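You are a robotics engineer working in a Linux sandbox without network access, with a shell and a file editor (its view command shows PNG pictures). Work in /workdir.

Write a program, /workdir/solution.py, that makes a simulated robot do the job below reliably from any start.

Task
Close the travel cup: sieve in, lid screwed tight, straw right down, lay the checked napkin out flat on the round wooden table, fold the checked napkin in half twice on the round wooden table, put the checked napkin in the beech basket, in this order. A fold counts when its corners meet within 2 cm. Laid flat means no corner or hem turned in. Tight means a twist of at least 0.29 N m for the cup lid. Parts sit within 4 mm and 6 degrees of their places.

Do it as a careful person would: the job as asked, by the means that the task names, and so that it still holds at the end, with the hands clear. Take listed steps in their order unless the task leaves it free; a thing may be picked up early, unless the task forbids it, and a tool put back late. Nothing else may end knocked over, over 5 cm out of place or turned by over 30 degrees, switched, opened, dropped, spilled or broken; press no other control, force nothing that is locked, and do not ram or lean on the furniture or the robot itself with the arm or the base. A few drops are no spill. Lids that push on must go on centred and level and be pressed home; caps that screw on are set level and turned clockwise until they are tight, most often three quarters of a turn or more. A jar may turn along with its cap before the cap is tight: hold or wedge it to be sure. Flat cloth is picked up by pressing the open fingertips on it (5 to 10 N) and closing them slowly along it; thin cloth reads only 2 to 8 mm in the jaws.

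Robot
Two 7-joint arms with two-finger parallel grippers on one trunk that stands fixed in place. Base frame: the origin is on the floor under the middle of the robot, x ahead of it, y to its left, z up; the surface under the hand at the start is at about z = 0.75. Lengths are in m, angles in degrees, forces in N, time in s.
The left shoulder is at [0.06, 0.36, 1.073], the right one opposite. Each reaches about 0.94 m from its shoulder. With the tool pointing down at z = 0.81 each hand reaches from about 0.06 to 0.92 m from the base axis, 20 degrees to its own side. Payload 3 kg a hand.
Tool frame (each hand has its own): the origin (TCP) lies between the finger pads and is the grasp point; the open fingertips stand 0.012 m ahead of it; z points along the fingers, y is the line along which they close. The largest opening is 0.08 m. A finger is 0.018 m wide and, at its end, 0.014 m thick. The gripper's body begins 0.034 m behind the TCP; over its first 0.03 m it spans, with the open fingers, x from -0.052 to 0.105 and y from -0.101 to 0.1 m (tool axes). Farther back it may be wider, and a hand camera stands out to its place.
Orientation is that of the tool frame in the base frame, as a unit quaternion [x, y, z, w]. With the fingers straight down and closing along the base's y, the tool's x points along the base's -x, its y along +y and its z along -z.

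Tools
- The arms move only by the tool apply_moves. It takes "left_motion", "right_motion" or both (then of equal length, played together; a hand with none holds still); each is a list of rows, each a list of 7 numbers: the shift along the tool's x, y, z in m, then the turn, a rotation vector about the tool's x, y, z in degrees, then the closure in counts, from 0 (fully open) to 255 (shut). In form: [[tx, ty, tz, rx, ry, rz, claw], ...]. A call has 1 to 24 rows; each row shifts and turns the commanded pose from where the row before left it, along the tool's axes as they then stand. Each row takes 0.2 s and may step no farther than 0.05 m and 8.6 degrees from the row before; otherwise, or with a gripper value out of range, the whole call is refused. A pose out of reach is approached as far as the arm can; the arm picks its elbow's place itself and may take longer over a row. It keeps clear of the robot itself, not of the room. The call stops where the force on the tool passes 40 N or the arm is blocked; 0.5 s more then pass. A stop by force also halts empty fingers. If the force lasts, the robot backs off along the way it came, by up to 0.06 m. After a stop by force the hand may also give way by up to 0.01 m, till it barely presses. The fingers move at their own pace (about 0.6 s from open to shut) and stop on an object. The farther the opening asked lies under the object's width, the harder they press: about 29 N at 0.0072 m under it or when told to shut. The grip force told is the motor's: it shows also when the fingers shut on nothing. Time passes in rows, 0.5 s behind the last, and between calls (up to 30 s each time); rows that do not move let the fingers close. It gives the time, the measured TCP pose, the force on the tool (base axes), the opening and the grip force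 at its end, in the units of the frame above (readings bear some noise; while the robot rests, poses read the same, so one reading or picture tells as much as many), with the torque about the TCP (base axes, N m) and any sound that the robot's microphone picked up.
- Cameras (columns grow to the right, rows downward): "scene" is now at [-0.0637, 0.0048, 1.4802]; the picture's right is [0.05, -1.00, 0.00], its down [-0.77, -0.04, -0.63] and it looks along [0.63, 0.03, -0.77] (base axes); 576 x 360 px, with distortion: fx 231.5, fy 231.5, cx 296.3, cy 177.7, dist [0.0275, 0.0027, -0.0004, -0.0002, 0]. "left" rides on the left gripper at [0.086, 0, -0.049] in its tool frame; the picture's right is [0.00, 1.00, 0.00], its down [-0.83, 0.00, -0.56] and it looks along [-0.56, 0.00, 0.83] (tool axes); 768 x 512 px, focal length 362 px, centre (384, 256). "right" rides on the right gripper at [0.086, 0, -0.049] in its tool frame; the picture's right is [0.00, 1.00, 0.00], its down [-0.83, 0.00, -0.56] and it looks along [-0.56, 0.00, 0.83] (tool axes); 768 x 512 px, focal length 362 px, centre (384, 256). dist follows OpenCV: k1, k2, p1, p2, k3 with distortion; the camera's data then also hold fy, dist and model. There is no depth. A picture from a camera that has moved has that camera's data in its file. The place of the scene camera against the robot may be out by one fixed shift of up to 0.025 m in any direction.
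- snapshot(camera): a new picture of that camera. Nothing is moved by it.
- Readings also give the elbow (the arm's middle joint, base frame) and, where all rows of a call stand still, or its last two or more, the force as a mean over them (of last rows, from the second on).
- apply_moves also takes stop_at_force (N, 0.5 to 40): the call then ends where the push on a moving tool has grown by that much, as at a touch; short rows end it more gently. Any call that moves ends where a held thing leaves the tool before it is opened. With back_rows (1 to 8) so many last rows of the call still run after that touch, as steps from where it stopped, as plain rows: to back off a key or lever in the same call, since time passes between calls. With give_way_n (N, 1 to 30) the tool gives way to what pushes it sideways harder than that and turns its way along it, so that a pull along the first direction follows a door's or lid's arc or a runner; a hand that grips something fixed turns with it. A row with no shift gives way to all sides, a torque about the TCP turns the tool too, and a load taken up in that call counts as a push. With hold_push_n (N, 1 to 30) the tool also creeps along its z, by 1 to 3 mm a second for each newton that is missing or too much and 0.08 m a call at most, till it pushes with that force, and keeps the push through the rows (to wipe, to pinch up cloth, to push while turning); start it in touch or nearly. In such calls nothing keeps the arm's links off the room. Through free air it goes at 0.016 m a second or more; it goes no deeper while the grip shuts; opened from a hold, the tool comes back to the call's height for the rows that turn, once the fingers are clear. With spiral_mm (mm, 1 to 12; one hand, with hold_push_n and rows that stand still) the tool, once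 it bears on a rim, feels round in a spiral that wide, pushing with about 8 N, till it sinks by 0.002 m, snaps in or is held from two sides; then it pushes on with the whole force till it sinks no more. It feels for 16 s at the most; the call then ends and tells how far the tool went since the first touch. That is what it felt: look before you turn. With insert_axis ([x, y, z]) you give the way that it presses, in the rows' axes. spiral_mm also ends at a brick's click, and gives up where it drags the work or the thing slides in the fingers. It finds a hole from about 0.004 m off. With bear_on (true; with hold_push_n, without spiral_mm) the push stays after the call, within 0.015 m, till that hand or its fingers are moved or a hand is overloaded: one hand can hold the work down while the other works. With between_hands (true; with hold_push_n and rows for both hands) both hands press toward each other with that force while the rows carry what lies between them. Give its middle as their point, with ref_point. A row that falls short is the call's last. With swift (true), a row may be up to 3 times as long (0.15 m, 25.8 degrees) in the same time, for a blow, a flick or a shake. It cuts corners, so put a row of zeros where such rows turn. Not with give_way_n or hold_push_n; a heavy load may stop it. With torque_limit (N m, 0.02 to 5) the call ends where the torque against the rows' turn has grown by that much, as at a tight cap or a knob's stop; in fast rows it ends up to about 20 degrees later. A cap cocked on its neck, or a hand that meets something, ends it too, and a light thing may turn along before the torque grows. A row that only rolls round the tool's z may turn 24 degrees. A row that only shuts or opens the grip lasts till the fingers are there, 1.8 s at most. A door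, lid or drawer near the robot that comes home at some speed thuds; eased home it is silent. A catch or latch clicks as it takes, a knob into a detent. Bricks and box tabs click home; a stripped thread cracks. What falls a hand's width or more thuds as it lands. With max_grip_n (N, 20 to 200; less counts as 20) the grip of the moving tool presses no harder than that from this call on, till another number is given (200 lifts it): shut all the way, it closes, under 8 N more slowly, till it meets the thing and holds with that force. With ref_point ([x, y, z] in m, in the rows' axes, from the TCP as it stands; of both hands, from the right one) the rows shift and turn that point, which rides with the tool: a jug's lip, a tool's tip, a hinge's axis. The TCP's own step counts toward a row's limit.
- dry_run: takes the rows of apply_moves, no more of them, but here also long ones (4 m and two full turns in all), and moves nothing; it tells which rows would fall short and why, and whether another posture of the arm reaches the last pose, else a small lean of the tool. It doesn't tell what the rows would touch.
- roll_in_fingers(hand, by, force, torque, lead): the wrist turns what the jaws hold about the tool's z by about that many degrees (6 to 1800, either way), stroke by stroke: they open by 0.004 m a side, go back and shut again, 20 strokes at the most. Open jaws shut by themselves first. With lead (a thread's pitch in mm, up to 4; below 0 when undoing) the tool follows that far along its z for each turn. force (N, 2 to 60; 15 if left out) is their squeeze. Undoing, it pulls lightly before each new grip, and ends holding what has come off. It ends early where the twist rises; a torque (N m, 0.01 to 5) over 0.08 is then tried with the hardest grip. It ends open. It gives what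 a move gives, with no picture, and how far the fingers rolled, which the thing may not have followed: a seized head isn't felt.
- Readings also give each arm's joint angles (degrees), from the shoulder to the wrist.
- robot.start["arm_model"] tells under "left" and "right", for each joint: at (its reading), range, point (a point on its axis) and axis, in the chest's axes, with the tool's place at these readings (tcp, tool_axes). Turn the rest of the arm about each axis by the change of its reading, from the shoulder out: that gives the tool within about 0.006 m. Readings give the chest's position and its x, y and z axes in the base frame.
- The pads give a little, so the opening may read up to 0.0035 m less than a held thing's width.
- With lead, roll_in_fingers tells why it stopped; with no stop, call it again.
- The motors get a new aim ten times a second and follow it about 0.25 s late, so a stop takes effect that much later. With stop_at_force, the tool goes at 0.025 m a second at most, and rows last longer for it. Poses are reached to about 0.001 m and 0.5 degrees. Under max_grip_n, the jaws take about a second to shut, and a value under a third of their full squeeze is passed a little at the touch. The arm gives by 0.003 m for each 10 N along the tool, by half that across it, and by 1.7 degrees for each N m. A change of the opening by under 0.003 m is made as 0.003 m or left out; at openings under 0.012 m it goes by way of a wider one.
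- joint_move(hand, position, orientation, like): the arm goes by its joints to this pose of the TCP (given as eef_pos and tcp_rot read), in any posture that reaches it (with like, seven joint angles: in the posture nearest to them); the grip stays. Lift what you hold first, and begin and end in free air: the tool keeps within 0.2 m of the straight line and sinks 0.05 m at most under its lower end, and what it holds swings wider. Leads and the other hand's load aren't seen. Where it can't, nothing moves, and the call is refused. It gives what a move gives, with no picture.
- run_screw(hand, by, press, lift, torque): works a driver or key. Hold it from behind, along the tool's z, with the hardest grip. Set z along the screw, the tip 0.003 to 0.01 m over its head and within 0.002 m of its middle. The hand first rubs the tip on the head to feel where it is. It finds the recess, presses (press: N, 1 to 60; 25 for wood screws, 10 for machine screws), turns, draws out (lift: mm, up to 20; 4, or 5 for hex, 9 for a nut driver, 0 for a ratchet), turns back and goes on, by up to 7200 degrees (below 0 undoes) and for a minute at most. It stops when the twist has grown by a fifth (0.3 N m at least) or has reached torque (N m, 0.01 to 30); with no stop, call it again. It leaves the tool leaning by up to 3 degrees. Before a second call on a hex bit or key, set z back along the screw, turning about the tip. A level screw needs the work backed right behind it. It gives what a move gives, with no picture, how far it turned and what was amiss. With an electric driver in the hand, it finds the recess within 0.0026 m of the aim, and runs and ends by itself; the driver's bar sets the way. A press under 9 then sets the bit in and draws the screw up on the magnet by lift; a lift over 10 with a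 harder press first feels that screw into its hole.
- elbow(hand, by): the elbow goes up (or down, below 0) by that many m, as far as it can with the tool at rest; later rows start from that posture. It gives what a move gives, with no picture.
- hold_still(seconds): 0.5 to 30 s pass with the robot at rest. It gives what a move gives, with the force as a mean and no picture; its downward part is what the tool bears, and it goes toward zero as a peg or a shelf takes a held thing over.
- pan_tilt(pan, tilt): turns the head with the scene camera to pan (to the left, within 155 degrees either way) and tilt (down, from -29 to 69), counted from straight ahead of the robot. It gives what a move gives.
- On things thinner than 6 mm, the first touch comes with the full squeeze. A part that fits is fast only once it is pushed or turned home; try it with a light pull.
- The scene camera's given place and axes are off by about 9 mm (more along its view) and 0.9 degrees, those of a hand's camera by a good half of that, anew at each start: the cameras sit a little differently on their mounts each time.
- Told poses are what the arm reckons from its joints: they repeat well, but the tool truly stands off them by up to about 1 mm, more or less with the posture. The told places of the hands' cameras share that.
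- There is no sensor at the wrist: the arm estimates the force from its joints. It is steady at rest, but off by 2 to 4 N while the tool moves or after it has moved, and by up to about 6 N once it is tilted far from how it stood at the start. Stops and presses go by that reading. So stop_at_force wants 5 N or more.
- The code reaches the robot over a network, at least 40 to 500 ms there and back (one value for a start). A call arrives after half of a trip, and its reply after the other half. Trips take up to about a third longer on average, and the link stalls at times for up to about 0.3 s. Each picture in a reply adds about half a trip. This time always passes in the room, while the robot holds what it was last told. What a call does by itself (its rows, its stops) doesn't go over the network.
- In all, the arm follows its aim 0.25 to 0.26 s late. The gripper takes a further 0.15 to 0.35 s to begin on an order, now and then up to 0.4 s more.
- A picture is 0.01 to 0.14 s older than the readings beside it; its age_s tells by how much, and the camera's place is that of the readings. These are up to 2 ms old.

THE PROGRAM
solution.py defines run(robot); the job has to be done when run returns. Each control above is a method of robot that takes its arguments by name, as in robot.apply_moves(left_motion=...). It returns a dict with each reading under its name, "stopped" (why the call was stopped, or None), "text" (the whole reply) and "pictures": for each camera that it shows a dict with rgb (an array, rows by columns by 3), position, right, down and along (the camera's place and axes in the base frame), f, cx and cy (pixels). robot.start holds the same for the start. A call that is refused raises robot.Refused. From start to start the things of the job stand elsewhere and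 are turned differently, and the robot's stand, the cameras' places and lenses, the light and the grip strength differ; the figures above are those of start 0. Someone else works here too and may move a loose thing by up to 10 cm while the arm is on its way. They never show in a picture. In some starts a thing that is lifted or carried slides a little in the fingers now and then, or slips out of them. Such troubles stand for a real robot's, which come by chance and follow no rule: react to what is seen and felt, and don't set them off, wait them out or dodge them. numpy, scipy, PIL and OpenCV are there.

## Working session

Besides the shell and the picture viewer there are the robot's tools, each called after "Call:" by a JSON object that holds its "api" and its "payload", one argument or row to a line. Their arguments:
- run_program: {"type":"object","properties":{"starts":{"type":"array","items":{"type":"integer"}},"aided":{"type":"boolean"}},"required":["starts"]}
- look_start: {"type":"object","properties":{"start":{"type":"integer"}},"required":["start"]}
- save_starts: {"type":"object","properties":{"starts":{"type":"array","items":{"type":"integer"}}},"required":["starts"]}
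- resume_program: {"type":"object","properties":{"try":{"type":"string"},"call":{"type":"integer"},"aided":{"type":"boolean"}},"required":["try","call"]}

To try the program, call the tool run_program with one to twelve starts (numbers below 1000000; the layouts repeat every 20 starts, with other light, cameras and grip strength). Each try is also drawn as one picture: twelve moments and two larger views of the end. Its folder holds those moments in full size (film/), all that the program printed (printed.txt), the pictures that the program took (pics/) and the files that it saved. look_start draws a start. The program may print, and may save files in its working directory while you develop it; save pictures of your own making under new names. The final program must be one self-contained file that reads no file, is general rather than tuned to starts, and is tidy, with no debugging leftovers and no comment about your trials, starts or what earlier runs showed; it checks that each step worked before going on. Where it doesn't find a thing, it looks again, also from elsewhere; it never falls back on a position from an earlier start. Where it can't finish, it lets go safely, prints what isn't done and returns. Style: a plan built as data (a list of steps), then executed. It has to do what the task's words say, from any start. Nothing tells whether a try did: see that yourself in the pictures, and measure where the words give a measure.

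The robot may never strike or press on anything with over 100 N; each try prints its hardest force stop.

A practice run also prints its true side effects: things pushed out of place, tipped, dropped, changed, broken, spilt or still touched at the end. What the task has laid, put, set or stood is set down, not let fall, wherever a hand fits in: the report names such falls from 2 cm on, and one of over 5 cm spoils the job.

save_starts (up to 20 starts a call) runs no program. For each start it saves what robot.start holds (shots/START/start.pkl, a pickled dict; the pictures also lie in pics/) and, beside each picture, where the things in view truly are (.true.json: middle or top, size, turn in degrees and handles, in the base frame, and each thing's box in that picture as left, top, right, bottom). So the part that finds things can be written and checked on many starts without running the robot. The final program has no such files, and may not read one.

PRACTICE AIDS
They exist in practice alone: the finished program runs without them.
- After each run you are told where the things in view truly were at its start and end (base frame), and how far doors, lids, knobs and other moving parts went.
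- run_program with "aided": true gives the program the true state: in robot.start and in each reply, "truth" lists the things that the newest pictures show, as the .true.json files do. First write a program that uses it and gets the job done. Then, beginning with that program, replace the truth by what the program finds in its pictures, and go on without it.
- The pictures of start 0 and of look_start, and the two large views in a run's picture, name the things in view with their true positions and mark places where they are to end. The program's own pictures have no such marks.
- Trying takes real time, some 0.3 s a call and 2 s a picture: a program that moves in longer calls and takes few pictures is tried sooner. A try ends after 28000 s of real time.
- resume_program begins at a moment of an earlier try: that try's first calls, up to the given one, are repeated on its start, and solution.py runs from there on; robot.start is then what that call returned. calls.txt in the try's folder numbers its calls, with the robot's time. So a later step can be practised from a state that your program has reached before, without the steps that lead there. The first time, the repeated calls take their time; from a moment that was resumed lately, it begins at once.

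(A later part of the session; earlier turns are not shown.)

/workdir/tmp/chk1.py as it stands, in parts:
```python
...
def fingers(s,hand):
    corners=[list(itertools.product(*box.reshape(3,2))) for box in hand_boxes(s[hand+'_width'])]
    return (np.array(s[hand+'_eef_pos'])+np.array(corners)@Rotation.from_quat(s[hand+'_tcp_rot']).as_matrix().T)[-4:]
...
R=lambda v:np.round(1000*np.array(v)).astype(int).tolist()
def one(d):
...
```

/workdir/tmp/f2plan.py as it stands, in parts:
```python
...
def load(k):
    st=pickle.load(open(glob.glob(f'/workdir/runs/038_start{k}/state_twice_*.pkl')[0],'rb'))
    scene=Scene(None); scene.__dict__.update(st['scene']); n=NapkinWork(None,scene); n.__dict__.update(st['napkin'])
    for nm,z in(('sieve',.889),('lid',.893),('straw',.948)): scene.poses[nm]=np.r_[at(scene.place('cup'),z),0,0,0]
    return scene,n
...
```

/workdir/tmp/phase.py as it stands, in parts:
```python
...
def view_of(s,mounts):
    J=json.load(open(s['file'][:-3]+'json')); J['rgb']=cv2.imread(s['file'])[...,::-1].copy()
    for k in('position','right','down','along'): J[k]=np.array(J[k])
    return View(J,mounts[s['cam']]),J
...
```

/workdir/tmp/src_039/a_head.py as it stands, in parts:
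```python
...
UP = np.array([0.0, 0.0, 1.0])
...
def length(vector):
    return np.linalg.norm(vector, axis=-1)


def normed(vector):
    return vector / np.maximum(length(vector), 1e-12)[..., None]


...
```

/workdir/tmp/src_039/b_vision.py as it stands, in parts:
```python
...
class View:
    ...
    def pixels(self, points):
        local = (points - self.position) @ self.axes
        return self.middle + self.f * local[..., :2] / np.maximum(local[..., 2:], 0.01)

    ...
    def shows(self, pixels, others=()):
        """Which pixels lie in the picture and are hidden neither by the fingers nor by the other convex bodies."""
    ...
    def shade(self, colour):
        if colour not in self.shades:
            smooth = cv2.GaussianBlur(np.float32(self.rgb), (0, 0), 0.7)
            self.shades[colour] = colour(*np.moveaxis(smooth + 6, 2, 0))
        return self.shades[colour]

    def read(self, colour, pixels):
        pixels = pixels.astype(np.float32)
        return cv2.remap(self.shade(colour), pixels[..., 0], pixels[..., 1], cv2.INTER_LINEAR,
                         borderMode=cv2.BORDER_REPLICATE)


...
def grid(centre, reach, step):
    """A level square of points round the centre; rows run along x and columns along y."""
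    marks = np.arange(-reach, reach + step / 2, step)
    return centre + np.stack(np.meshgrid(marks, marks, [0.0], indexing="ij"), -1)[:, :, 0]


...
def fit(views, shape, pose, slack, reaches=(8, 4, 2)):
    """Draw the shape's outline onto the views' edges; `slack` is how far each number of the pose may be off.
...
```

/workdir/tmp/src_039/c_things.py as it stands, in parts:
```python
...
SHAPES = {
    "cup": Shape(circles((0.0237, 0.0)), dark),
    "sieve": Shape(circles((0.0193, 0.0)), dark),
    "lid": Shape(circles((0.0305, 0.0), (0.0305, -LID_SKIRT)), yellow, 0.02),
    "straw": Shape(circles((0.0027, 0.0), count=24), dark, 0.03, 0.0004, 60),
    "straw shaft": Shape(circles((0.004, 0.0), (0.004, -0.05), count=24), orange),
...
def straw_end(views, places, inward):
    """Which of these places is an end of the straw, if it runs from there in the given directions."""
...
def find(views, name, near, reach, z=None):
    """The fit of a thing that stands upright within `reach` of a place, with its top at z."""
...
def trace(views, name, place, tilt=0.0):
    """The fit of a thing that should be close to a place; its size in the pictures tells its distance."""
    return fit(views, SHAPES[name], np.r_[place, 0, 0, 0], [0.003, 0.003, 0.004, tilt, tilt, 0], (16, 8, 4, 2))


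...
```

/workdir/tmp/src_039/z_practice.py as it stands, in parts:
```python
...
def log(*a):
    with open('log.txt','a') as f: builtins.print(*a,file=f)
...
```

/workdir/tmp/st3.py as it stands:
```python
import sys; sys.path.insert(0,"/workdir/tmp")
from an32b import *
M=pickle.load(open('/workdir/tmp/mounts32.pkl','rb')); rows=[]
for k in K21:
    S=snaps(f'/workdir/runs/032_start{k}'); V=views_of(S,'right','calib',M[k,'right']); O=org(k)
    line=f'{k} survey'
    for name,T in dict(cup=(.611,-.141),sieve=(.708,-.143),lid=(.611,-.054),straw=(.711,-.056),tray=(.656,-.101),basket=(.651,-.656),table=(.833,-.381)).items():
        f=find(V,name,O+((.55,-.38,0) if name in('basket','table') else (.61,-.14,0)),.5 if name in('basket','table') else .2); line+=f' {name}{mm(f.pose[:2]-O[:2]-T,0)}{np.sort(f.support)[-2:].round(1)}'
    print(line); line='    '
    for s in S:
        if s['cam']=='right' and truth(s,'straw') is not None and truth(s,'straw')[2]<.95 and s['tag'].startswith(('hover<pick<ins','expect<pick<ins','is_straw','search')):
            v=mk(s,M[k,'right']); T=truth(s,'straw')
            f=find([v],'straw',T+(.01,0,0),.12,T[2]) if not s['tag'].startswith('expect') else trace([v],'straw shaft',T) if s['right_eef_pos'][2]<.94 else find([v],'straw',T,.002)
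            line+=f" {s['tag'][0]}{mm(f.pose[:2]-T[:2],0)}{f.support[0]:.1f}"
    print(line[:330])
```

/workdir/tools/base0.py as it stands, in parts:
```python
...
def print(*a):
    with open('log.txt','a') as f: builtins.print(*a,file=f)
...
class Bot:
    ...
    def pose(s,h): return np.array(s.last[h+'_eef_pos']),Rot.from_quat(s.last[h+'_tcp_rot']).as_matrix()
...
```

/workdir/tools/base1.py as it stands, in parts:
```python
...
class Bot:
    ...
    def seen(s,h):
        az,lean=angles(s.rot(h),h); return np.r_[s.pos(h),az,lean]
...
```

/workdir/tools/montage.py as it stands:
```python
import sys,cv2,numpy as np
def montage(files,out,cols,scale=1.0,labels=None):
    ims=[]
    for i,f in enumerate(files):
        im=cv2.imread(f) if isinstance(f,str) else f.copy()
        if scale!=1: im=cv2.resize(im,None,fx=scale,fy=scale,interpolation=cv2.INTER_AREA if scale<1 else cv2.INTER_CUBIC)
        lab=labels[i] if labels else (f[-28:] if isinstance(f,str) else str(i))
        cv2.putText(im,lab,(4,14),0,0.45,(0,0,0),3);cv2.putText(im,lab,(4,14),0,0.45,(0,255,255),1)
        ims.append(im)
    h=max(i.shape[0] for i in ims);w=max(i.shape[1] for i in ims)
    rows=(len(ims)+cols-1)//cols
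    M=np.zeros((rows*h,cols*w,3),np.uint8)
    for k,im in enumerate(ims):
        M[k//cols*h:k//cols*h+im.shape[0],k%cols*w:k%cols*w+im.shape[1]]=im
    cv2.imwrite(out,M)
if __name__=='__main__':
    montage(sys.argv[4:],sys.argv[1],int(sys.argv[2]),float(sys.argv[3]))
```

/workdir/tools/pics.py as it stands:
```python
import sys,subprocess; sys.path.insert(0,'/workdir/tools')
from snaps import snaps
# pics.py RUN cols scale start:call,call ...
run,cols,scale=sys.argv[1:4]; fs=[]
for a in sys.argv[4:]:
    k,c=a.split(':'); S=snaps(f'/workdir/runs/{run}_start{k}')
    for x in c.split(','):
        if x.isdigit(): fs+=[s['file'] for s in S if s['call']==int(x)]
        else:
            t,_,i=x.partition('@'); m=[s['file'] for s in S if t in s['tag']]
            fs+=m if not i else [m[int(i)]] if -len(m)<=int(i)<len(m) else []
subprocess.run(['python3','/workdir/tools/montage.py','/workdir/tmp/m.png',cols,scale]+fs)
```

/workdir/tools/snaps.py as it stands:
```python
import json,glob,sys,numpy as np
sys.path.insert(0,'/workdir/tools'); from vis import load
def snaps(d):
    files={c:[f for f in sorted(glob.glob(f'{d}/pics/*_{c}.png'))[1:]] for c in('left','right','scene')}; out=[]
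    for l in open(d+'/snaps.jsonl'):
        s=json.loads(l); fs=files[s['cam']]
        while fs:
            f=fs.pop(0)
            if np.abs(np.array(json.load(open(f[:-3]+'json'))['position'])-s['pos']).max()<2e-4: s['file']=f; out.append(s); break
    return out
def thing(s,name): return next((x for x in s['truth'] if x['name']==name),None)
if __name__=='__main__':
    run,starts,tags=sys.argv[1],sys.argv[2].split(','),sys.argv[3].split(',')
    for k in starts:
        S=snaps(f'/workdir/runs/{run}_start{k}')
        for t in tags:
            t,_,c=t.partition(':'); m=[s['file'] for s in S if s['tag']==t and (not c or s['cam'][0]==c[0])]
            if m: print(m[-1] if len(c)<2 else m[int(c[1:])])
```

View /workdir/tmp/m.png

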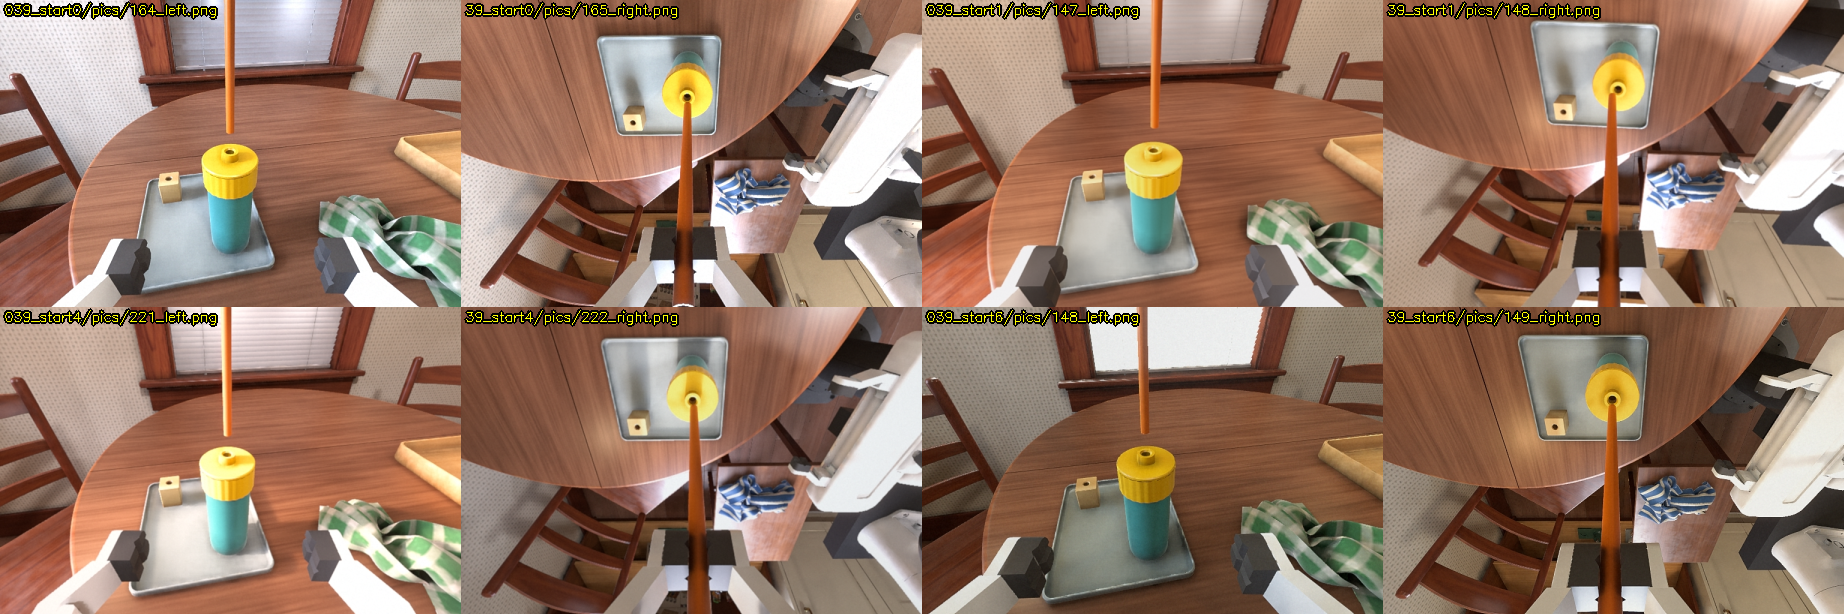

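```bash
cd /workdir; cat > tmp/st1.py <<'E'
exec(open('/workdir/tmp/chk1.py').read().split("def one(d)")[0])
def pairs(runs):
    for d in sorted(sum([glob.glob(f'/workdir/runs/{r}_start*') for r in runs],[])):
        f=sorted(glob.glob(d+'/state_straw*'))
        if not f: continue
        st=pickle.load(open(f[0],'rb')); S=[s for s in snaps(d) if s['tag'].startswith('straw_tip')]
        for a,b in zip(S[::2],S[1::2]): yield d,st,a,b
def mkview(s,M):
    v,J=view_of(s,M); v.fingers=list(fingers(s,s['cam'])); return v
def thing(s,n): return next((x for x in s['truth'] if x['name'].split()[-1]==n),None)
if __name__=='__main__':
  for d,st,a,b in pairs(['039']):
    M=st['scene']['mounts']; V={s['cam']:mkview(s,M) for s in(a,b)}; lid=st['scene']['poses']['lid'][:3]; hand=np.array(b['right_eef_pos'])
    f=find([V['right']],'lid',lid,.12,lid[2]); lid=f.pose[:3]; sh=[]
    for v in V.values():
        t=trace([v],'lid',lid); v.position=v.position+lid-t.pose[:3]; sh.append((R(lid-t.pose[:3]),round(t.support[0],2)))
    c=np.array(thing(b,'straw')['centre']); near=hand-.171*UP
    places=np.vstack([grid(near+z*UP,.03,.0015) for z in np.arange(-.014,.009,.002)])
    tip=straw_end(V.values(),places,normed(hand-places)); fo=fit(V.values(),SHAPES['straw tip'],np.r_[tip,0,0,0],[.003,.003,.003,1,1,0])
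    true=c+.095*normed(c-hand); L=np.array(thing(b,'lid')['centre'])
    print(d[-7:],a['call'],sh,'tip-true',R(tip-true),'fit rel',R(fo.pose[:3]-lid-(true-L)-(0,0,0))[:2],R(fo.pose[2]-true[2]),np.round(fo.support,2),thing(b,'straw')['tilt'])
E
python3 tmp/st1.py
```

```text
_start0 136 [([2, -2, -3], np.float64(1.0)), ([0, 1, -2], np.float64(0.91))] tip-true [-5, -1, -1] fit rel [-1, 1] 1 [0.45 0.9 ] 0
_start0 151 [([2, -2, -3], np.float64(1.0)), ([0, 1, -2], np.float64(0.89))] tip-true [0, -4, -3] fit rel [1, 0] 2 [0.48 0.9 ] 1
_start0 166 [([2, -2, -3], np.float64(1.0)), ([0, 0, -1], np.float64(0.91))] tip-true [-3, -3, -2] fit rel [0, 0] 1 [0.47 0.91] 0
_start1 121 [([3, -1, -2], np.float64(0.99)), ([0, 0, 0], np.float64(0.81))] tip-true [-2, -3, 1] fit rel [-1, 0] 1 [0.47 0.89] 3
start10 138 [([2, -3, -2], np.float64(1.0)), ([0, 0, -1], np.float64(0.96))] tip-true [-1, -4, -4] fit rel [-1, -1] 1 [0.86 0.88] 0
start10 141 [([2, -3, -2], np.float64(1.0)), ([0, 0, -1], np.float64(0.94))] tip-true [0, -4, -4] fit rel [-1, -1] -1 [0.94 0.85] 0
start10 144 [([2, -3, -2], np.float64(1.0)), ([0, 0, -1], np.float64(0.95))] tip-true [-1, -2, -4] fit rel [0, 0] -1 [0.9  0.84] 0
start14 117 [([4, -1, -2], np.float64(0.99)), ([0, 1, -1], np.float64(0.81))] tip-true [4, -2, -3] fit rel [1, 0] 0 [0.94 0.88] 0
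start14 120 [([4, -1, -2], np.float64(1.0)), ([0, 1, -2], np.float64(0.81))] tip-true [-4, -2, 5] fit rel [-1, 0] 2 [0.94 0.84] 0
start15 171 [([4, -2, -3], np.float64(1.0)), ([0, 0, 0], np.float64(0.88))] tip-true [-1, -2, -3] fit rel [-2, 0] 0 [0.95 0.78] 6
start15 174 [([3, -2, -3], np.float64(1.0)), ([0, 0, 0], np.float64(0.85))] tip-true [-2, -2, 1] fit rel [1, 1] 3 [0.91 0.84] 6
start15 177 [([3, -1, -3], np.float64(1.0)), ([0, 1, -1], np.float64(0.86))] tip-true [-1, -2, 0] fit rel [0, 1] 2 [0.9  0.88] 1
_start2 169 [([3, -1, -2], np.float64(1.0)), ([0, 1, -2], np.float64(0.93))] tip-true [-3, -1, -1] fit rel [0, -1] 3 [0.9  0.91] 0
_start2 172 [([3, -1, -2], np.float64(1.0)), ([0, 1, -3], np.float64(0.88))] tip-true [-1, -2, -2] fit rel [1, 1] 0 [0.91 0.9 ] 0
_start3 129 [([3, 0, -3], np.float64(1.0)), ([0, 0, -1], np.float64(0.92))] tip-true [-4, -2, -2] fit rel [-1, -1] 2 [0.88 0.86] 0
_start3 132 [([3, 0, -2], np.float64(1.0)), ([0, 1, -2], np.float64(0.92))] tip-true [2, -1, -4] fit rel [0, -1] 2 [0.89 0.87] 0
_start4 185 [([6, -1, -4], np.float64(0.91)), ([0, 1, -2], np.float64(0.81))] tip-true [2, -5, -9] fit rel [0, -1] -13 [0.35 0.8 ] 0
_start4 200 [([5, -1, -4], np.float64(0.92)), ([0, 1, -2], np.float64(0.82))] tip-true [2, -3, -2] fit rel [0, -1] 0 [0.51 0.86] 0
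_start4 203 [([5, -1, -3], np.float64(0.91)), ([0, 1, -1], np.float64(0.82))] tip-true [-1, -2, 4] fit rel [1, 1] 4 [0.49 0.9 ] 0
_start4 218 [([6, -2, -4], np.float64(0.88)), ([0, 0, -1], np.float64(0.81))] tip-true [3, -6, -8] fit rel [2, -3] -13 [0.36 0.81] 0
_start6 121 [([3, -1, -2], np.float64(1.0)), ([0, 0, -1], np.float64(0.92))] tip-true [3, -1, -2] fit rel [0, -1] 3 [0.89 0.86] 0
_start9 114 [([2, -2, -3], np.float64(1.0)), ([0, 1, -2], np.float64(0.95))] tip-true [-1, -1, -5] fit rel [1, 0] -1 [0.96 0.66] 0
_start9 117 [([2, -3, -3], np.float64(1.0)), ([0, 1, -2], np.float64(0.93))] tip-true [-2, -4, -4] fit rel [0, -1] -1 [0.94 0.61] 0
```

```bash
cd /workdir; cat > tmp/st2.py <<'E'
exec(open('/workdir/tmp/st1.py').read().split("if __name__=='__main__':\n  for")[0])
rows=[]; seen=set()
def orange2(r,g,b): return (r-b)/(r+g+b)
def orange3(r,g,b): return (np.minimum(r-b,2.2*(g-b))-0*b)/(r+g+b)
for d,st,a,b in pairs(['039']):
    if d in seen: continue
    seen.add(d); M=st['scene']['mounts']; v=mkview(a,M); c=np.array(thing(b,'straw')['centre']); hand=np.array(b['right_eef_pos']); true=c+.095*normed(c-hand)
    x,y=v.pixels(true).astype(int); cr=lambda im:cv2.resize(im[y-45:y+15,x-22:x+22],None,fx=4,fy=4,interpolation=cv2.INTER_NEAREST)
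    g=lambda f,lo,hi:cv2.cvtColor(np.uint8(np.clip((v.shade(f)-lo)/(hi-lo),0,1)*255),cv2.COLOR_GRAY2BGR)
    rows.append(np.vstack([cr(v.rgb[...,::-1].copy()),cr(g(orange,-.3,.3)),cr(g(orange2,0,.7))]))
    print(d[-7:],v.rgb[y-20,x-10:x+12:3].tolist())
cv2.imwrite('/workdir/tmp/m.png',np.hstack(rows))
E
python3 tmp/st2.py
```

```text
_start0 [[175, 120, 103], [215, 150, 99], [255, 177, 84], [253, 142, 47], [199, 94, 22], [179, 84, 26], [185, 123, 97], [181, 128, 107]]
_start1 [[150, 91, 66], [148, 88, 57], [239, 163, 93], [238, 138, 58], [215, 100, 20], [194, 84, 13], [181, 89, 40], [163, 103, 75]]
start10 [[170, 113, 91], [165, 108, 82], [242, 152, 76], [241, 138, 55], [231, 118, 32], [223, 106, 22], [220, 107, 32], [163, 105, 80]]
start14 [[166, 107, 85], [168, 108, 85], [217, 132, 79], [255, 146, 58], [229, 113, 32], [174, 78, 16], [158, 72, 26], [171, 108, 85]]
start15 [[140, 96, 78], [141, 94, 75], [195, 118, 62], [193, 102, 30], [148, 68, 13], [120, 51, 10], [126, 67, 40], [145, 99, 81]]
_start2 [[129, 86, 68], [136, 88, 73], [203, 118, 59], [215, 116, 36], [191, 94, 20], [164, 71, 10], [147, 66, 18], [137, 87, 71]]
_start3 [[165, 114, 88], [166, 114, 89], [175, 111, 77], [230, 129, 47], [221, 114, 38], [191, 90, 20], [186, 89, 25], [173, 91, 49]]
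_start4 [[168, 102, 77], [164, 100, 68], [255, 243, 183], [255, 213, 145], [247, 133, 54], [230, 103, 29], [211, 104, 52], [175, 106, 79]]
_start6 [[134, 85, 60], [223, 150, 88], [199, 107, 41], [166, 80, 21], [141, 62, 18], [129, 55, 14], [130, 80, 55], [129, 86, 64]]
_start9 [[210, 132, 72], [216, 124, 46], [205, 107, 28], [191, 94, 22], [183, 90, 26], [176, 116, 86], [168, 120, 97], [166, 119, 98]]
```

View /workdir/tmp/m.png

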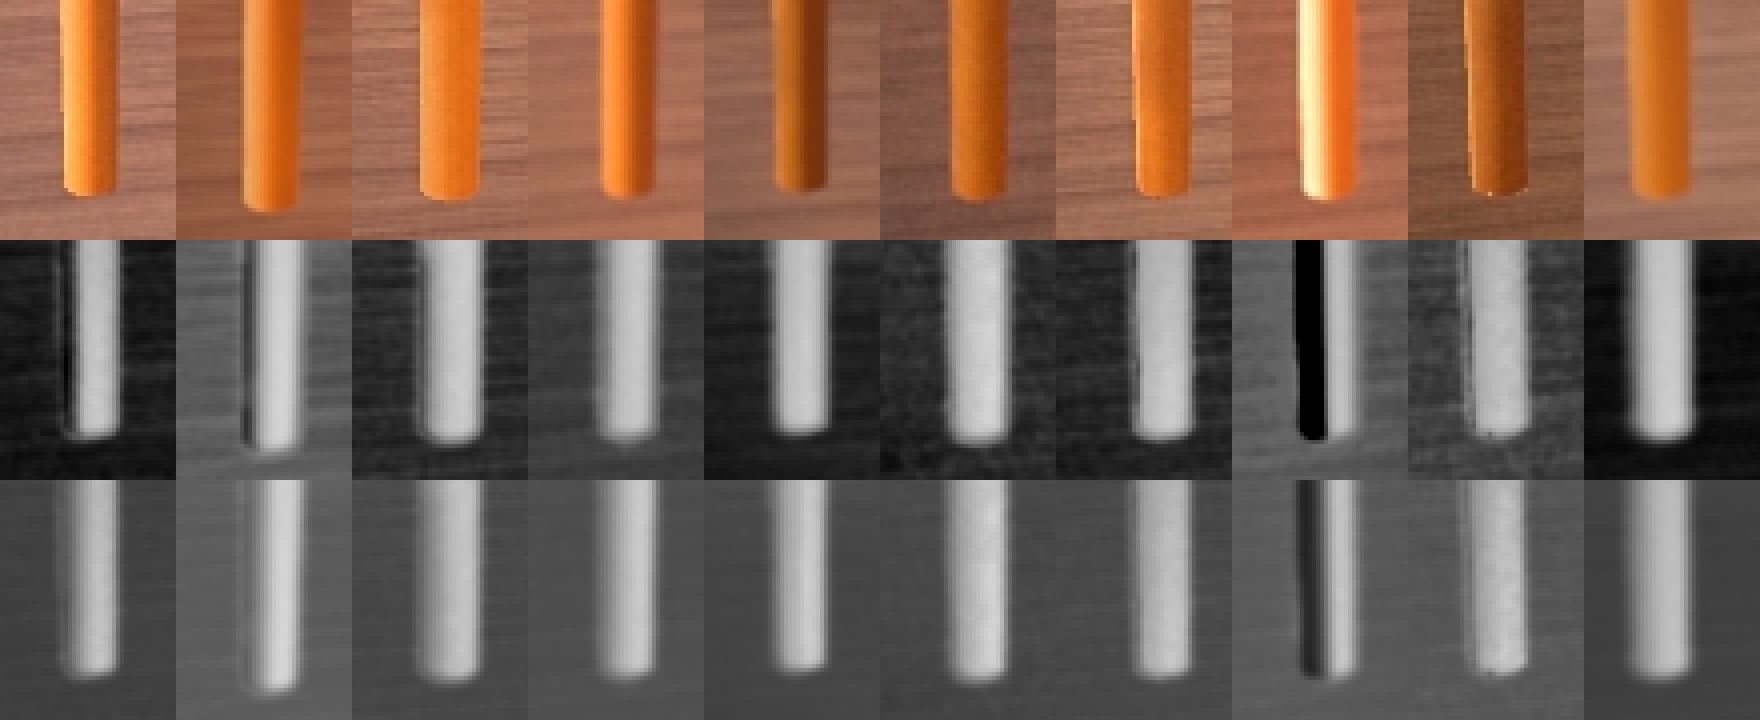

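```bash
cd /workdir; python3 - <<'E'
s=open('tmp/st1.py').read()
s=s.replace("    c=np.array(thing(b,'straw')['centre']); near","    V['left'].shades[orange]=V['left'].shade(standout)\n    c=np.array(thing(b,'straw')['centre']); near")
s=s.replace("if __name__=='__main__':\n  for","""def standout(*rgb):
    rgb=np.stack(rgb,-1); around=cv2.medianBlur(np.uint8(np.minimum(rgb,255)),45)
    return np.minimum(length(np.log(rgb/around))/3,0.2)-0.05
if __name__=='__main__':
  for""").replace("d[-7:],a['call'],sh,","d[-7:],a['call'],").replace("R(fo.pose[:3]-lid-(true-L)-(0,0,0))[:2]","np.round(1000*(fo.pose[:3]-lid-(true-L)),1)[:2]")
open('tmp/st3.py','w').write(s)
E
python3 tmp/st3.py; sed -n '/STEP put the straw/,/undone/p' runs/039_start1/log.txt | grep -v '^ ' | cut -c1-200 | head -50
```

```text
_start0 136 tip-true [1, 0, -1] fit rel [-0.6  1. ] 3 [0.88 0.9 ] 0
_start0 151 tip-true [0, -1, -5] fit rel [ 1.2 -0.2] 3 [0.88 0.9 ] 1
_start0 166 tip-true [2, 0, -4] fit rel [-0.2  0.6] 2 [0.88 0.9 ] 0
_start1 121 tip-true [-4, -4, 3] fit rel [-1.2 -0.7] 2 [0.89 0.88] 3
start10 138 tip-true [1, -2, -2] fit rel [-0.6 -1. ] 2 [0.88 0.91] 0
start10 141 tip-true [-3, -4, 0] fit rel [-1.1 -1.4] 2 [0.89 0.89] 0
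start10 144 tip-true [3, -1, -2] fit rel [ 0.  -0.9] 2 [0.89 0.89] 0
start14 117 tip-true [4, -6, 7] fit rel [ 1.4 -0.6] 3 [0.89 0.89] 0
start14 120 tip-true [-4, -4, 9] fit rel [-0.5 -0.4] 4 [0.89 0.84] 0
start15 171 tip-true [-1, -4, 1] fit rel [-2.3 -0.2] 1 [0.9  0.84] 6
start15 174 tip-true [3, 0, -5] fit rel [0.9 1.2] 2 [0.84 0.88] 6
start15 177 tip-true [4, -5, 8] fit rel [0.6 0.8] 4 [0.89 0.84] 1
_start2 169 tip-true [-3, -4, 5] fit rel [ 0.2 -1.6] 5 [0.89 0.9 ] 0
_start2 172 tip-true [2, -3, 6] fit rel [1.3 0.4] 4 [0.89 0.88] 0
_start3 129 tip-true [1, -6, 8] fit rel [-0.5 -1.4] 3 [0.88 0.84] 0
_start3 132 tip-true [3, 0, -2] fit rel [-0.2 -1.2] 3 [0.89 0.86] 0
_start4 185 tip-true [-3, -2, 7] fit rel [-0.9  0.1] 6 [0.89 0.83] 0
_start4 200 tip-true [-2, -1, 0] fit rel [0.2 1.6] -1 [0.93 0.72] 0
_start4 203 tip-true [0, -2, 8] fit rel [0.6 1.2] 6 [0.88 0.87] 0
_start4 218 tip-true [-1, -3, 6] fit rel [ 0.9 -0.7] 6 [0.89 0.87] 0
_start6 121 tip-true [3, -1, -2] fit rel [ 0.3 -0.3] 1 [0.88 0.85] 0
_start9 114 tip-true [1, -4, 5] fit rel [1.1 0.4] 3 [0.9  0.87] 0
_start9 117 tip-true [-3, -5, 8] fit rel [ 0.1 -0.7] 4 [0.9  0.84] 0
STEP put the straw right down 110
#111 t203 travel<hover<pick r[700,-62,984] F[1,0,2] T0.0 w0.04 g0 q[22,54,15,51,-12,72,-56] 
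#112 PIC right hover<pick<insert_straw cup[613,-140,814] sieve[613,-141,869] straw[711,-56,849] lid[613,-140,883]
#113 t206 travel<pick<insert_straw r[711,-56,968] F[2,0,2] T-0.03 w0.04 g0 q[24,60,14,42,-13,75,-57] 
#114 PIC right expect<pick<insert_straw cup[613,-140,814] sieve[613,-141,869] straw[711,-56,849] lid[613,-140,883]
#115 t209 pick<insert_straw<_run_code r[710,-56,925] F[1,1,1] T0.0 w0.04 g0 q[23,61,14,47,-13,69,-56] 
#116 PIC right expect<pick<insert_straw cup[613,-140,814] sieve[613,-141,869] straw[711,-56,849] lid[613,-140,883]
#117 t211 pick<insert_straw<_run_code r[710,-56,925] F[0,0,1] T-0.02 w0.0076 g24 q[24,61,14,46,-13,70,-56] 
#118 t213 pick<insert_straw<_run_code r[710,-56,970] F[1,0,0] T0.11 w0.0076 g23 q[24,60,14,41,-12,76,-57] 
#119 t215 insert_straw<_run_code<_run_module_as_main r[666,-95,1098] F[1,0,1] T-0.02 w0.0076 g23 q[19,38,16,61,-10,78,-57] 
#120 t217 aim_straw<insert_straw<_run_code l[474,-114,935] F[-3,3,-1] T-0.21 w0.0799 g0 q[-66,-46,116,132,-125,45,7] r[612,-140,1098] F[1,0,1] T-0.09 w0.0076 g23 q[14,22,17,87,-7,68,-58] 
#121 PIC left straw_tip<aim_straw<insert_straw cup[617,-139,814] straw[617,-140,1022]t3 lid[617,-139,883]
#122 PIC right straw_tip<aim_straw<insert_straw cup[617,-139,814] sieve[618,-139,869] straw[617,-140,1022]t3 lid[617,-139,883]
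Traceback (most recent call last):
<run_path>.Failed: the straw's tip is not to be seen

SAY Could not put the straw right down: the straw's tip is not to be seen
#123 t220 let_go<_run_code<_run_module_as_main r[711,-56,975] F[-1,0,0] T-0.04 w0.0076 g24 q[24,60,14,41,-13,76,-57] 
#124 t221 let_go<_run_code<_run_module_as_main r[711,-56,965] F[0,0,2] T-0.08 w0.0076 g23 q[24,60,14,43,-13,74,-57] stopped in row 1 (right hand): the force on the tool changed by as much as was asked
#125 t224 let_go<_run_code<_run_module_as_main r[711,-56,980] F[0,1,1] T-0.18 w0.0799 g0 q[24,60,14,40,-13,77,-57] 
STEP put the straw right down 125
#126 t226 travel<hover<pick r[702,-62,984] F[1,2,1] T-0.07 w0.0547 g0 q[23,55,15,49,-12,74,-56] 
#127 PIC right hover<pick<insert_straw cup[617,-139,814] sieve[618,-139,869] straw[698,-54,877]t13 lid[617,-139,883]
#128 t228 travel<hover<pick r[681,-25,984] F[0,0,0] T0.0 w0.04 g0 q[25,54,15,51,-13,71,-53] 
#129 PIC right hover<pick<insert_straw cup[617,-139,814] straw[698,-54,877]t13 lid[617,-139,883]
#130 t230 travel<hover<pick r[669,-31,984] F[1,1,0] T0.07 w0.04 g0 q[26,54,15,50,-12,76,-53] 
#131 PIC right hover<pick<insert_straw cup[617,-139,814] straw[698,-54,877]t13 lid[617,-139,883]
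#132 t232 travel<pick<insert_straw r[680,-25,970] F[-1,2,2] T-0.01 w0.04 g0 q[26,58,14,44,-13,76,-53] 
#133 PIC right expect<pick<insert_straw cup[617,-139,814] straw[698,-54,877]t13 lid[617,-139,883]
Traceback (most recent call last):
<run_path>.Failed: the straw has moved

SAY Could not put the straw right down: the straw has moved
#134 t234 let_go<_run_code<_run_module_as_main r[680,-25,980] F[1,1,1] T-0.1 w0.0799 g0 q[27,58,14,42,-13,78,-54] 
STEP put the straw right down 134
#135 t236 travel<hover<pick r[672,-31,984] F[2,1,0] T0.03 w0.05 g0 q[25,53,15,51,-13,75,-53] 
#136 PIC right hover<pick<insert_straw cup[617,-139,814] straw[698,-54,877]t13 lid[617,-139,883]
#137 t238 travel<pick<insert_straw r[680,-25,969] F[1,0,0] T0.13 w0.04 g0 q[27,58,14,44,-13,76,-53] 
#138 PIC right expect<pick<insert_straw cup[617,-139,814] straw[698,-54,877]t13 lid[617,-139,883]
Traceback (most recent call last):
<run_path>.Failed: the straw has moved

SAY Could not put the straw right down: the straw has moved
#139 t241 let_go<_run_code<_run_module_as_main r[680,-25,980] F[2,-1,-1] T-0.05 w0.0799 g0 q[27,58,14,43,-13,78,-53] 
SAY undone 1 t 241
```

```bash
cd /workdir; sed -n '/STEP put the sieve/,/undone/p' runs/039_start5/log.txt | grep -v '^ \|Traceb\|^$\|run_path' | sed 's/<_run_code.*_main//; s/<_run_code//; s/ q\[.*\]//' | cut -c1-190 | head -90
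```

```text
STEP put the sieve in 28
#29 t63 travel<hover<pick r[708,-144,960] F[0,0,-1] T0.12 w0.07 g0 
#30 PIC right hover<pick<seat cup[611,-141,814] sieve[708,-143,773] straw[711,-56,849] lid[611,-54,774]
#31 t66 travel<pick<seat r[708,-144,818] F[-1,0,0] T0.07 w0.07 g0 
#32 PIC right expect<pick<seat cup[611,-141,814] sieve[708,-143,773] straw[711,-56,849] lid[611,-54,774]
#33 t68 pick<seat r[707,-144,796] F[0,0,0] T0.09 w0.07 g0 
#34 PIC right expect<pick<seat cup[611,-141,814] sieve[708,-143,773] straw[711,-56,849] lid[611,-54,774]
#35 t71 pick<seat r[707,-144,796] F[0,0,0] T0.09 w0.0445 g17 
#36 t73 pick<seat r[707,-144,842] F[1,0,0] T-0.07 w0.0439 g20 
#37 t75 seat r[563,-103,1000] F[1,0,0] T0.1 w0.0439 g20 
#38 PIC right seat cup[611,-141,814] sieve[564,-102,971]t2 straw[711,-56,849] lid[611,-54,774]
SAY Could not put the sieve in: the sieve does not go onto the cup
#39 t78 let_go r[707,-144,847] F[0,1,1] T0.09 w0.0439 g20 
#40 t80 let_go r[707,-145,802] F[0,0,0] T0.0 w0.0439 g20 stopped in row 2 (right hand): the force on the tool changed by as much as was asked
#41 t83 let_go r[708,-144,980] F[0,0,0] T-0.04 w0.0799 g0 
STEP put the sieve in 41
#42 t85 travel<hover<pick r[707,-144,960] F[1,-1,0] T-0.02 w0.0717 g0 
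#43 PIC right hover<pick<seat cup[611,-141,814] sieve[708,-144,773] straw[711,-56,849] lid[611,-54,774]
#44 t88 travel<pick<seat r[707,-145,818] F[0,1,-2] T0.01 w0.0717 g0 
#45 PIC right expect<pick<seat cup[611,-141,814] sieve[708,-144,773] straw[711,-56,849] lid[611,-54,774]
#46 t90 pick<seat r[708,-145,796] F[2,-1,-2] T0.01 w0.0717 g0 
#47 PIC right expect<pick<seat cup[611,-141,814] sieve[708,-144,773] straw[711,-56,849] lid[611,-54,774]
#48 t92 pick<seat r[708,-145,796] F[2,-1,-2] T0.0 w0.0442 g16 
#49 t94 pick<seat r[707,-145,841] F[2,0,0] T-0.03 w0.0442 g16 
#50 t97 seat r[564,-103,1000] F[0,0,-1] T0.05 w0.0439 g20 
#51 PIC right seat cup[611,-141,814] sieve[563,-102,972] straw[711,-56,849] lid[611,-54,774]
#52 t98 seat r[612,-142,933] F[0,-1,-1] T0.06 w0.0439 g20 
#53 t101 lower<seat r[613,-141,897] F[0,0,1] T0.01 w0.0439 g20 stopped in row 5 (right hand): the force on the tool changed by as much as was asked
#54 t102 release<seat r[613,-141,897] F[0,-1,0] T0.02 w0.0697 g0 
#55 t103 release<seat r[612,-142,970] F[0,0,-1] T0.05 w0.0697 g0 
#56 PIC right is_seated cup[611,-141,814] sieve[612,-141,869] straw[711,-56,849] lid[611,-54,774]
STEP set the lid on 56
#57 t106 travel<hover<pick r[609,-53,960] F[2,0,0] T0.01 w0.0796 g0 
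#58 PIC right hover<pick<seat cup[611,-141,814] sieve[612,-141,869] straw[711,-56,849] lid[611,-54,774]
#59 t109 travel<pick<seat r[611,-54,809] F[1,0,0] T0.02 w0.0796 g0 
#60 PIC right expect<pick<seat cup[611,-141,814] sieve[612,-141,869] straw[711,-56,849] lid[611,-54,774]
#61 t111 pick<seat r[611,-54,778] F[0,-1,0] T0.13 w0.0796 g0 
#62 PIC right expect<pick<seat cup[611,-141,814] sieve[612,-141,869] straw[711,-56,849] lid[611,-54,774]
SAY Could not set the lid on: the lid has moved
#63 t114 let_go r[610,-54,979] F[1,0,-1] T-0.03 w0.0796 g0 
STEP set the lid on 63
#64 t116 travel<hover<pick r[611,-54,960] F[1,0,0] T0.12 w0.0796 g0 
#65 PIC right hover<pick<seat cup[611,-141,814] sieve[612,-141,869] straw[711,-56,849] lid[611,-54,774]
#66 t119 travel<pick<seat r[611,-53,809] F[0,0,0] T0.03 w0.0796 g0 
#67 PIC right expect<pick<seat cup[611,-141,814] sieve[612,-141,869] straw[711,-56,849] lid[611,-54,774]
#68 t121 pick<seat r[611,-54,779] F[0,0,0] T0.07 w0.0796 g0 
#69 PIC right expect<pick<seat cup[611,-141,814] sieve[612,-141,869] straw[711,-56,849] lid[611,-54,774]
SAY Could not set the lid on: the lid has moved
#70 t124 let_go r[611,-54,979] F[0,0,-1] T0.12 w0.0796 g0 
STEP set the lid on 70
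#71 t126 travel<hover<pick r[611,-54,960] F[1,-1,0] T0.05 w0.0796 g0 
#72 PIC right hover<pick<seat cup[611,-141,814] sieve[612,-141,869] straw[711,-56,849] lid[611,-54,774]
#73 t129 travel<pick<seat r[611,-54,809] F[0,0,0] T-0.08 w0.0796 g0 
#74 PIC right expect<pick<seat cup[611,-141,814] sieve[612,-141,869] straw[711,-56,849] lid[611,-54,774]
#75 t131 pick<seat r[611,-54,780] F[0,1,0] T0.0 w0.0796 g0 
#76 PIC right expect<pick<seat cup[611,-141,814] sieve[612,-141,869] straw[711,-56,849] lid[611,-54,774]
SAY Could not set the lid on: the lid has moved
#77 t134 let_go r[611,-54,980] F[1,-1,0] T-0.17 w0.0796 g0 
SAY undone 3 t 134
```

```bash
cd /workdir; cat > tmp/ex1.py <<'E'
exec(open('/workdir/tmp/st1.py').read().split("if __name__=='__main__':\n  for")[0])
TOP={'lid':.010,'sieve':.0195,'straw':.095}
def items(runs):
    for d in sorted(sum([glob.glob(f'/workdir/runs/{r}_start*') for r in runs],[])):
        f=sorted(glob.glob(d+'/state_sieve*'))
        if not f: continue
        M=pickle.load(open(f[0],'rb'))['scene']['mounts']; step={}; cur=None
        for l in open(d+'/log.txt'):
            if l.startswith('STEP'): cur=next((k for k in('sieve','tight','lid','straw') if k in l),None)
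            if ' PIC ' in l: step[int(l.split()[0][1:])]=cur
        for s in snaps(d):
            if step.get(s['call']): yield d,M,s,step[s['call']]
def one(a):
    d,M,s,step=a; name='lid' if step=='tight' or s['tag'].startswith('expect<insert') else step; x=thing(s,name)
    if x is None: return f"{d[-7:]} {s['call']} {name} none"
    place=np.array(x['centre'])+TOP[name]*UP; v=mkview(s,M)
    if name=='straw' and not v.shows(v.pixels(place)): f=trace([v],'straw shaft',place)
    else: f=find([v],name,place,.01,place[2])
    return f"{d[-7:]} {s['call']} {name} {s['tag'][7:18]} dz{1000*(s['right_eef_pos'][2]-place[2]):.0f} off{R(f.pose[:2]-place[:2])} s{f.support[0]:.2f}",f.support[0],length(f.pose[:2]-place[:2])
if __name__=='__main__':
    with Pool(2) as p: out=p.map(one,[a for a in items(sys.argv[1:]) if a[2]['tag'].startswith('expect')])
    print(len(out)); print('\n'.join(o if isinstance(o,str) else o[0] for o in out if isinstance(o,str) or o[1]<.7 or o[2]>.003))
E
python3 tmp/ex1.py 039; python3 - <<'E'
import sys; sys.path.insert(0,'/workdir/tools')
from snaps import snaps; import numpy as np
for k in (0,1,15,4,3,14):
    last=None
    for s in snaps(f'/workdir/runs/039_start{k}'):
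        x=next((x for x in s['truth'] if x['name']=='cup tray'),None)
        if x:
            c=np.array(x['centre'])
            if last is not None and np.linalg.norm(c-last)>.0015: print(k,s['call'],s['tag'],np.round(1000*(c-last)),'prev',lt)
            last=c; lt=s['call']
E
```

```text
138
_start0 49 lid pick<seat dz-5 off[-1, 1] s0.55
_start0 144 straw pick<insert dz24 off[3, -1] s1.00
_start0 146 straw pick<insert dz-19 off[2, -6] s0.62
_start1 116 straw pick<insert dz-19 off[-1, -3] s0.81
_start1 133 straw pick<insert dz-2 off[-10, 10] s0.88
_start1 138 straw pick<insert dz-3 off[-10, 11] s0.87
start10 74 lid hold_cup<sc dz64 off[0, 0] s0.62
start15 58 lid pick<seat dz-5 off[1, 1] s0.62
start15 164 straw pick<insert dz25 off[1, 4] s1.00
_start2 34 sieve pick<seat dz3 off[-2, 3] s0.73
_start2 49 lid pick<seat dz-5 off[0, 2] s0.47
_start2 56 lid pick<seat dz-5 off[0, 2] s0.47
_start2 61 lid pick<seat dz25 off[0, 2] s0.66
_start2 63 lid pick<seat dz-5 off[0, 2] s0.50
_start3 34 sieve pick<seat dz3 off[-2, 2] s0.68
_start3 49 lid pick<seat dz-4 off[2, 3] s0.55
_start4 86 lid pick<seat dz25 off[0, 1] s0.68
_start4 88 lid pick<seat dz-5 off[-1, 0] s0.54
_start5 62 lid pick<seat dz-6 off[-3, 2] s0.43
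_start5 69 lid pick<seat dz-5 off[-3, 2] s0.43
_start5 76 lid pick<seat dz-4 off[-3, 2] s0.46
_start6 56 lid pick<seat dz-5 off[0, 0] s0.68
_start6 116 straw pick<insert dz-19 off[0, -3] s0.82
_start8 34 sieve pick<seat dz4 off[-1, 2] s0.62
_start8 59 lid pick<seat dz25 off[1, 0] s0.45
_start9 66 lid hold_cup<sc dz64 off[-1, 0] s0.65
0 151 straw_tip<aim_straw<insert_straw [ 2. -1.  0.] prev 146
1 121 straw_tip<aim_straw<insert_straw [6. 1. 0.] prev 116
15 171 straw_tip<aim_straw<insert_straw [15.  3.  0.] prev 166
```

```bash
cd /workdir; sed -n '/STEP put the straw/,/undone/p' runs/039_start15/log.txt | grep -v '^ \|Traceb\|^$\|run_path' | sed 's/<_run_code.*_main//; s/<_run_code//' | cut -c1-230 | head -32; python3 - <<'E'
import sys; sys.path.insert(0,'/workdir/tools')
from snaps import snaps; import numpy as np
from scipy.spatial.transform import Rotation as Rot
for s in snaps('/workdir/runs/039_start15'):
    if 160<s['call']<173: print(s['call'],np.round(Rot.from_quat(s['right_tcp_rot']).as_matrix()[:,2],3),[ (x['name'],x['centre'],x.get('size')) for x in s['truth'] if x['name'] in('cup tray','drinking straw')])
E
python3 tools/pics.py 039 4 0.6 15:162,164,166,172 5:62,38 2:49 8:59
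```

```text
STEP put the straw right down 160
#161 t301 travel<hover<pick r[703,-61,984] F[0,1,0] T-0.22 w0.04 g0 q[14,54,16,50,-13,72,-63] 
#162 PIC right hover<pick<insert_straw cup[612,-139,814] sieve[612,-139,869] straw[712,-53,849]t2 lid[612,-139,883]
#163 t303 travel<pick<insert_straw r[714,-50,968] F[1,1,0] T0.07 w0.04 g0 q[16,60,15,43,-14,72,-63] 
#164 PIC right expect<pick<insert_straw cup[612,-139,814] straw[712,-53,849]t2 lid[612,-139,883]
#165 t306 pick<insert_straw r[714,-50,924] F[1,1,1] T0.16 w0.04 g0 q[15,61,15,47,-14,67,-63] 
#166 PIC right expect<pick<insert_straw cup[612,-139,814] straw[712,-53,849]t2 lid[612,-139,883]
#167 t309 pick<insert_straw r[713,-50,925] F[1,0,0] T0.05 w0.0076 g28 q[15,61,15,47,-14,67,-63] 
#168 t311 pick<insert_straw r[714,-50,970] F[0,2,-1] T0.0 w0.0072 g27 q[16,60,15,43,-14,72,-63] 
#169 t314 insert_straw r[665,-93,1097] F[-1,2,0] T-0.03 w0.0072 g28 q[10,37,17,64,-11,74,-64] 
#170 t315 aim_straw<insert_straw l[474,-115,936] F[2,-1,-3] T0.18 w0.0799 g0 q[-71,-65,112,109,-110,28,1] r[612,-139,1097] F[1,2,1] T0.04 w0.0072 g27 q[4,22,18,88,-7,66,-67] 
#171 PIC left straw_tip<aim_straw<insert_straw cup[625,-135,814] straw[620,-141,1022]t6 lid[625,-135,883]
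#172 PIC right straw_tip<aim_straw<insert_straw cup[625,-135,814] sieve[625,-135,869] straw[620,-141,1022]t6 lid[625,-135,883]
#173 t317 aim_straw<insert_straw l[488,-113,935] F[1,-1,-3] T0.2 w0.0799 g0 q[-73,-66,112,108,-111,27,2] r[625,-136,1098] F[1,0,0] T-0.06 w0.0072 g27 q[4,24,18,84,-8,67,-67] 
#174 PIC left straw_tip<aim_straw<insert_straw cup[625,-135,814] sieve[625,-135,869] straw[632,-139,1022]t6 lid[625,-135,883]
#175 PIC right straw_tip<aim_straw<insert_straw cup[625,-135,814] sieve[625,-135,869] straw[632,-139,1022]t6 lid[625,-135,883]
#176 t320 aim_straw<insert_straw r[625,-136,1094] F[0,1,-1] T-0.04 w0.0072 g27 q[4,28,19,78,-5,74,-68] 
#177 PIC left straw_tip<aim_straw<insert_straw cup[625,-135,814] sieve[625,-135,869] straw[625,-136,1018]t1 lid[625,-135,883]
#178 PIC right straw_tip<aim_straw<insert_straw cup[625,-135,814] sieve[625,-135,869] straw[625,-136,1018]t1 lid[625,-135,883]
#179 t323 lower<insert_straw r[626,-136,1060] F[1,1,0] T0.1 w0.0072 g27 q[3,29,18,82,-5,70,-68] 
#180 PIC right expect<insert_straw cup[625,-135,814] straw[626,-136,984]t1 lid[625,-135,883]
#181 t330 lower<insert_straw r[626,-136,929] F[0,0,2] T0.21 w0.0072 g27 q[4,36,17,90,-7,54,-68] stopped in row 15 (right hand): the force on the tool changed by as much as was asked
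#182 t331 release<insert_straw r[625,-136,929] F[0,0,0] T0.18 w0.0403 g0 q[4,36,17,90,-7,54,-68] 
#183 t333 release<insert_straw r[625,-135,989] F[0,1,1] T-0.19 w0.0403 g0 q[3,32,18,87,-6,61,-68] 
#184 PIC right is_straw_down cup[625,-135,814] straw[625,-135,853] lid[625,-135,883]
#185 t339 park_left<is_straw_down l[464,145,1028] F[2,0,0] T0.22 w0.0799 g0 q[-74,-38,109,122,-44,64,-51] 
#186 t343 park_left<is_straw_down l[318,299,1080] F[0,0,-1] T-0.02 w0.0799 g0 q[-11,-36,19,150,12,65,-71] 
SAY undone 0 t 343
162 [ 0.076  0.034 -0.997] [('drinking straw', [0.812, -0.053, 0.849], [0.008, 0.008, 0.19]), ('cup tray', [0.756, -0.101, 0.772], [0.18, 0.2, 0.044])]
164 [ 0.093  0.045 -0.995] [('drinking straw', [0.812, -0.053, 0.849], [0.008, 0.008, 0.19]), ('cup tray', [0.756, -0.101, 0.772], [0.18, 0.2, 0.044])]
166 [ 0.093  0.045 -0.995] [('drinking straw', [0.812, -0.053, 0.849], [0.008, 0.008, 0.19]), ('cup tray', [0.756, -0.101, 0.772], [0.18, 0.2, 0.044])]
171 [ 0.099  0.039 -0.994] [('drinking straw', [0.72, -0.141, 1.022], [0.008, 0.008, 0.19]), ('cup tray', [0.771, -0.098, 0.772], [0.18, 0.2, 0.044])]
172 [ 0.099  0.039 -0.994] [('drinking straw', [0.72, -0.141, 1.022], [0.008, 0.008, 0.19]), ('cup tray', [0.771, -0.098, 0.772], [0.18, 0.2, 0.044])]
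```

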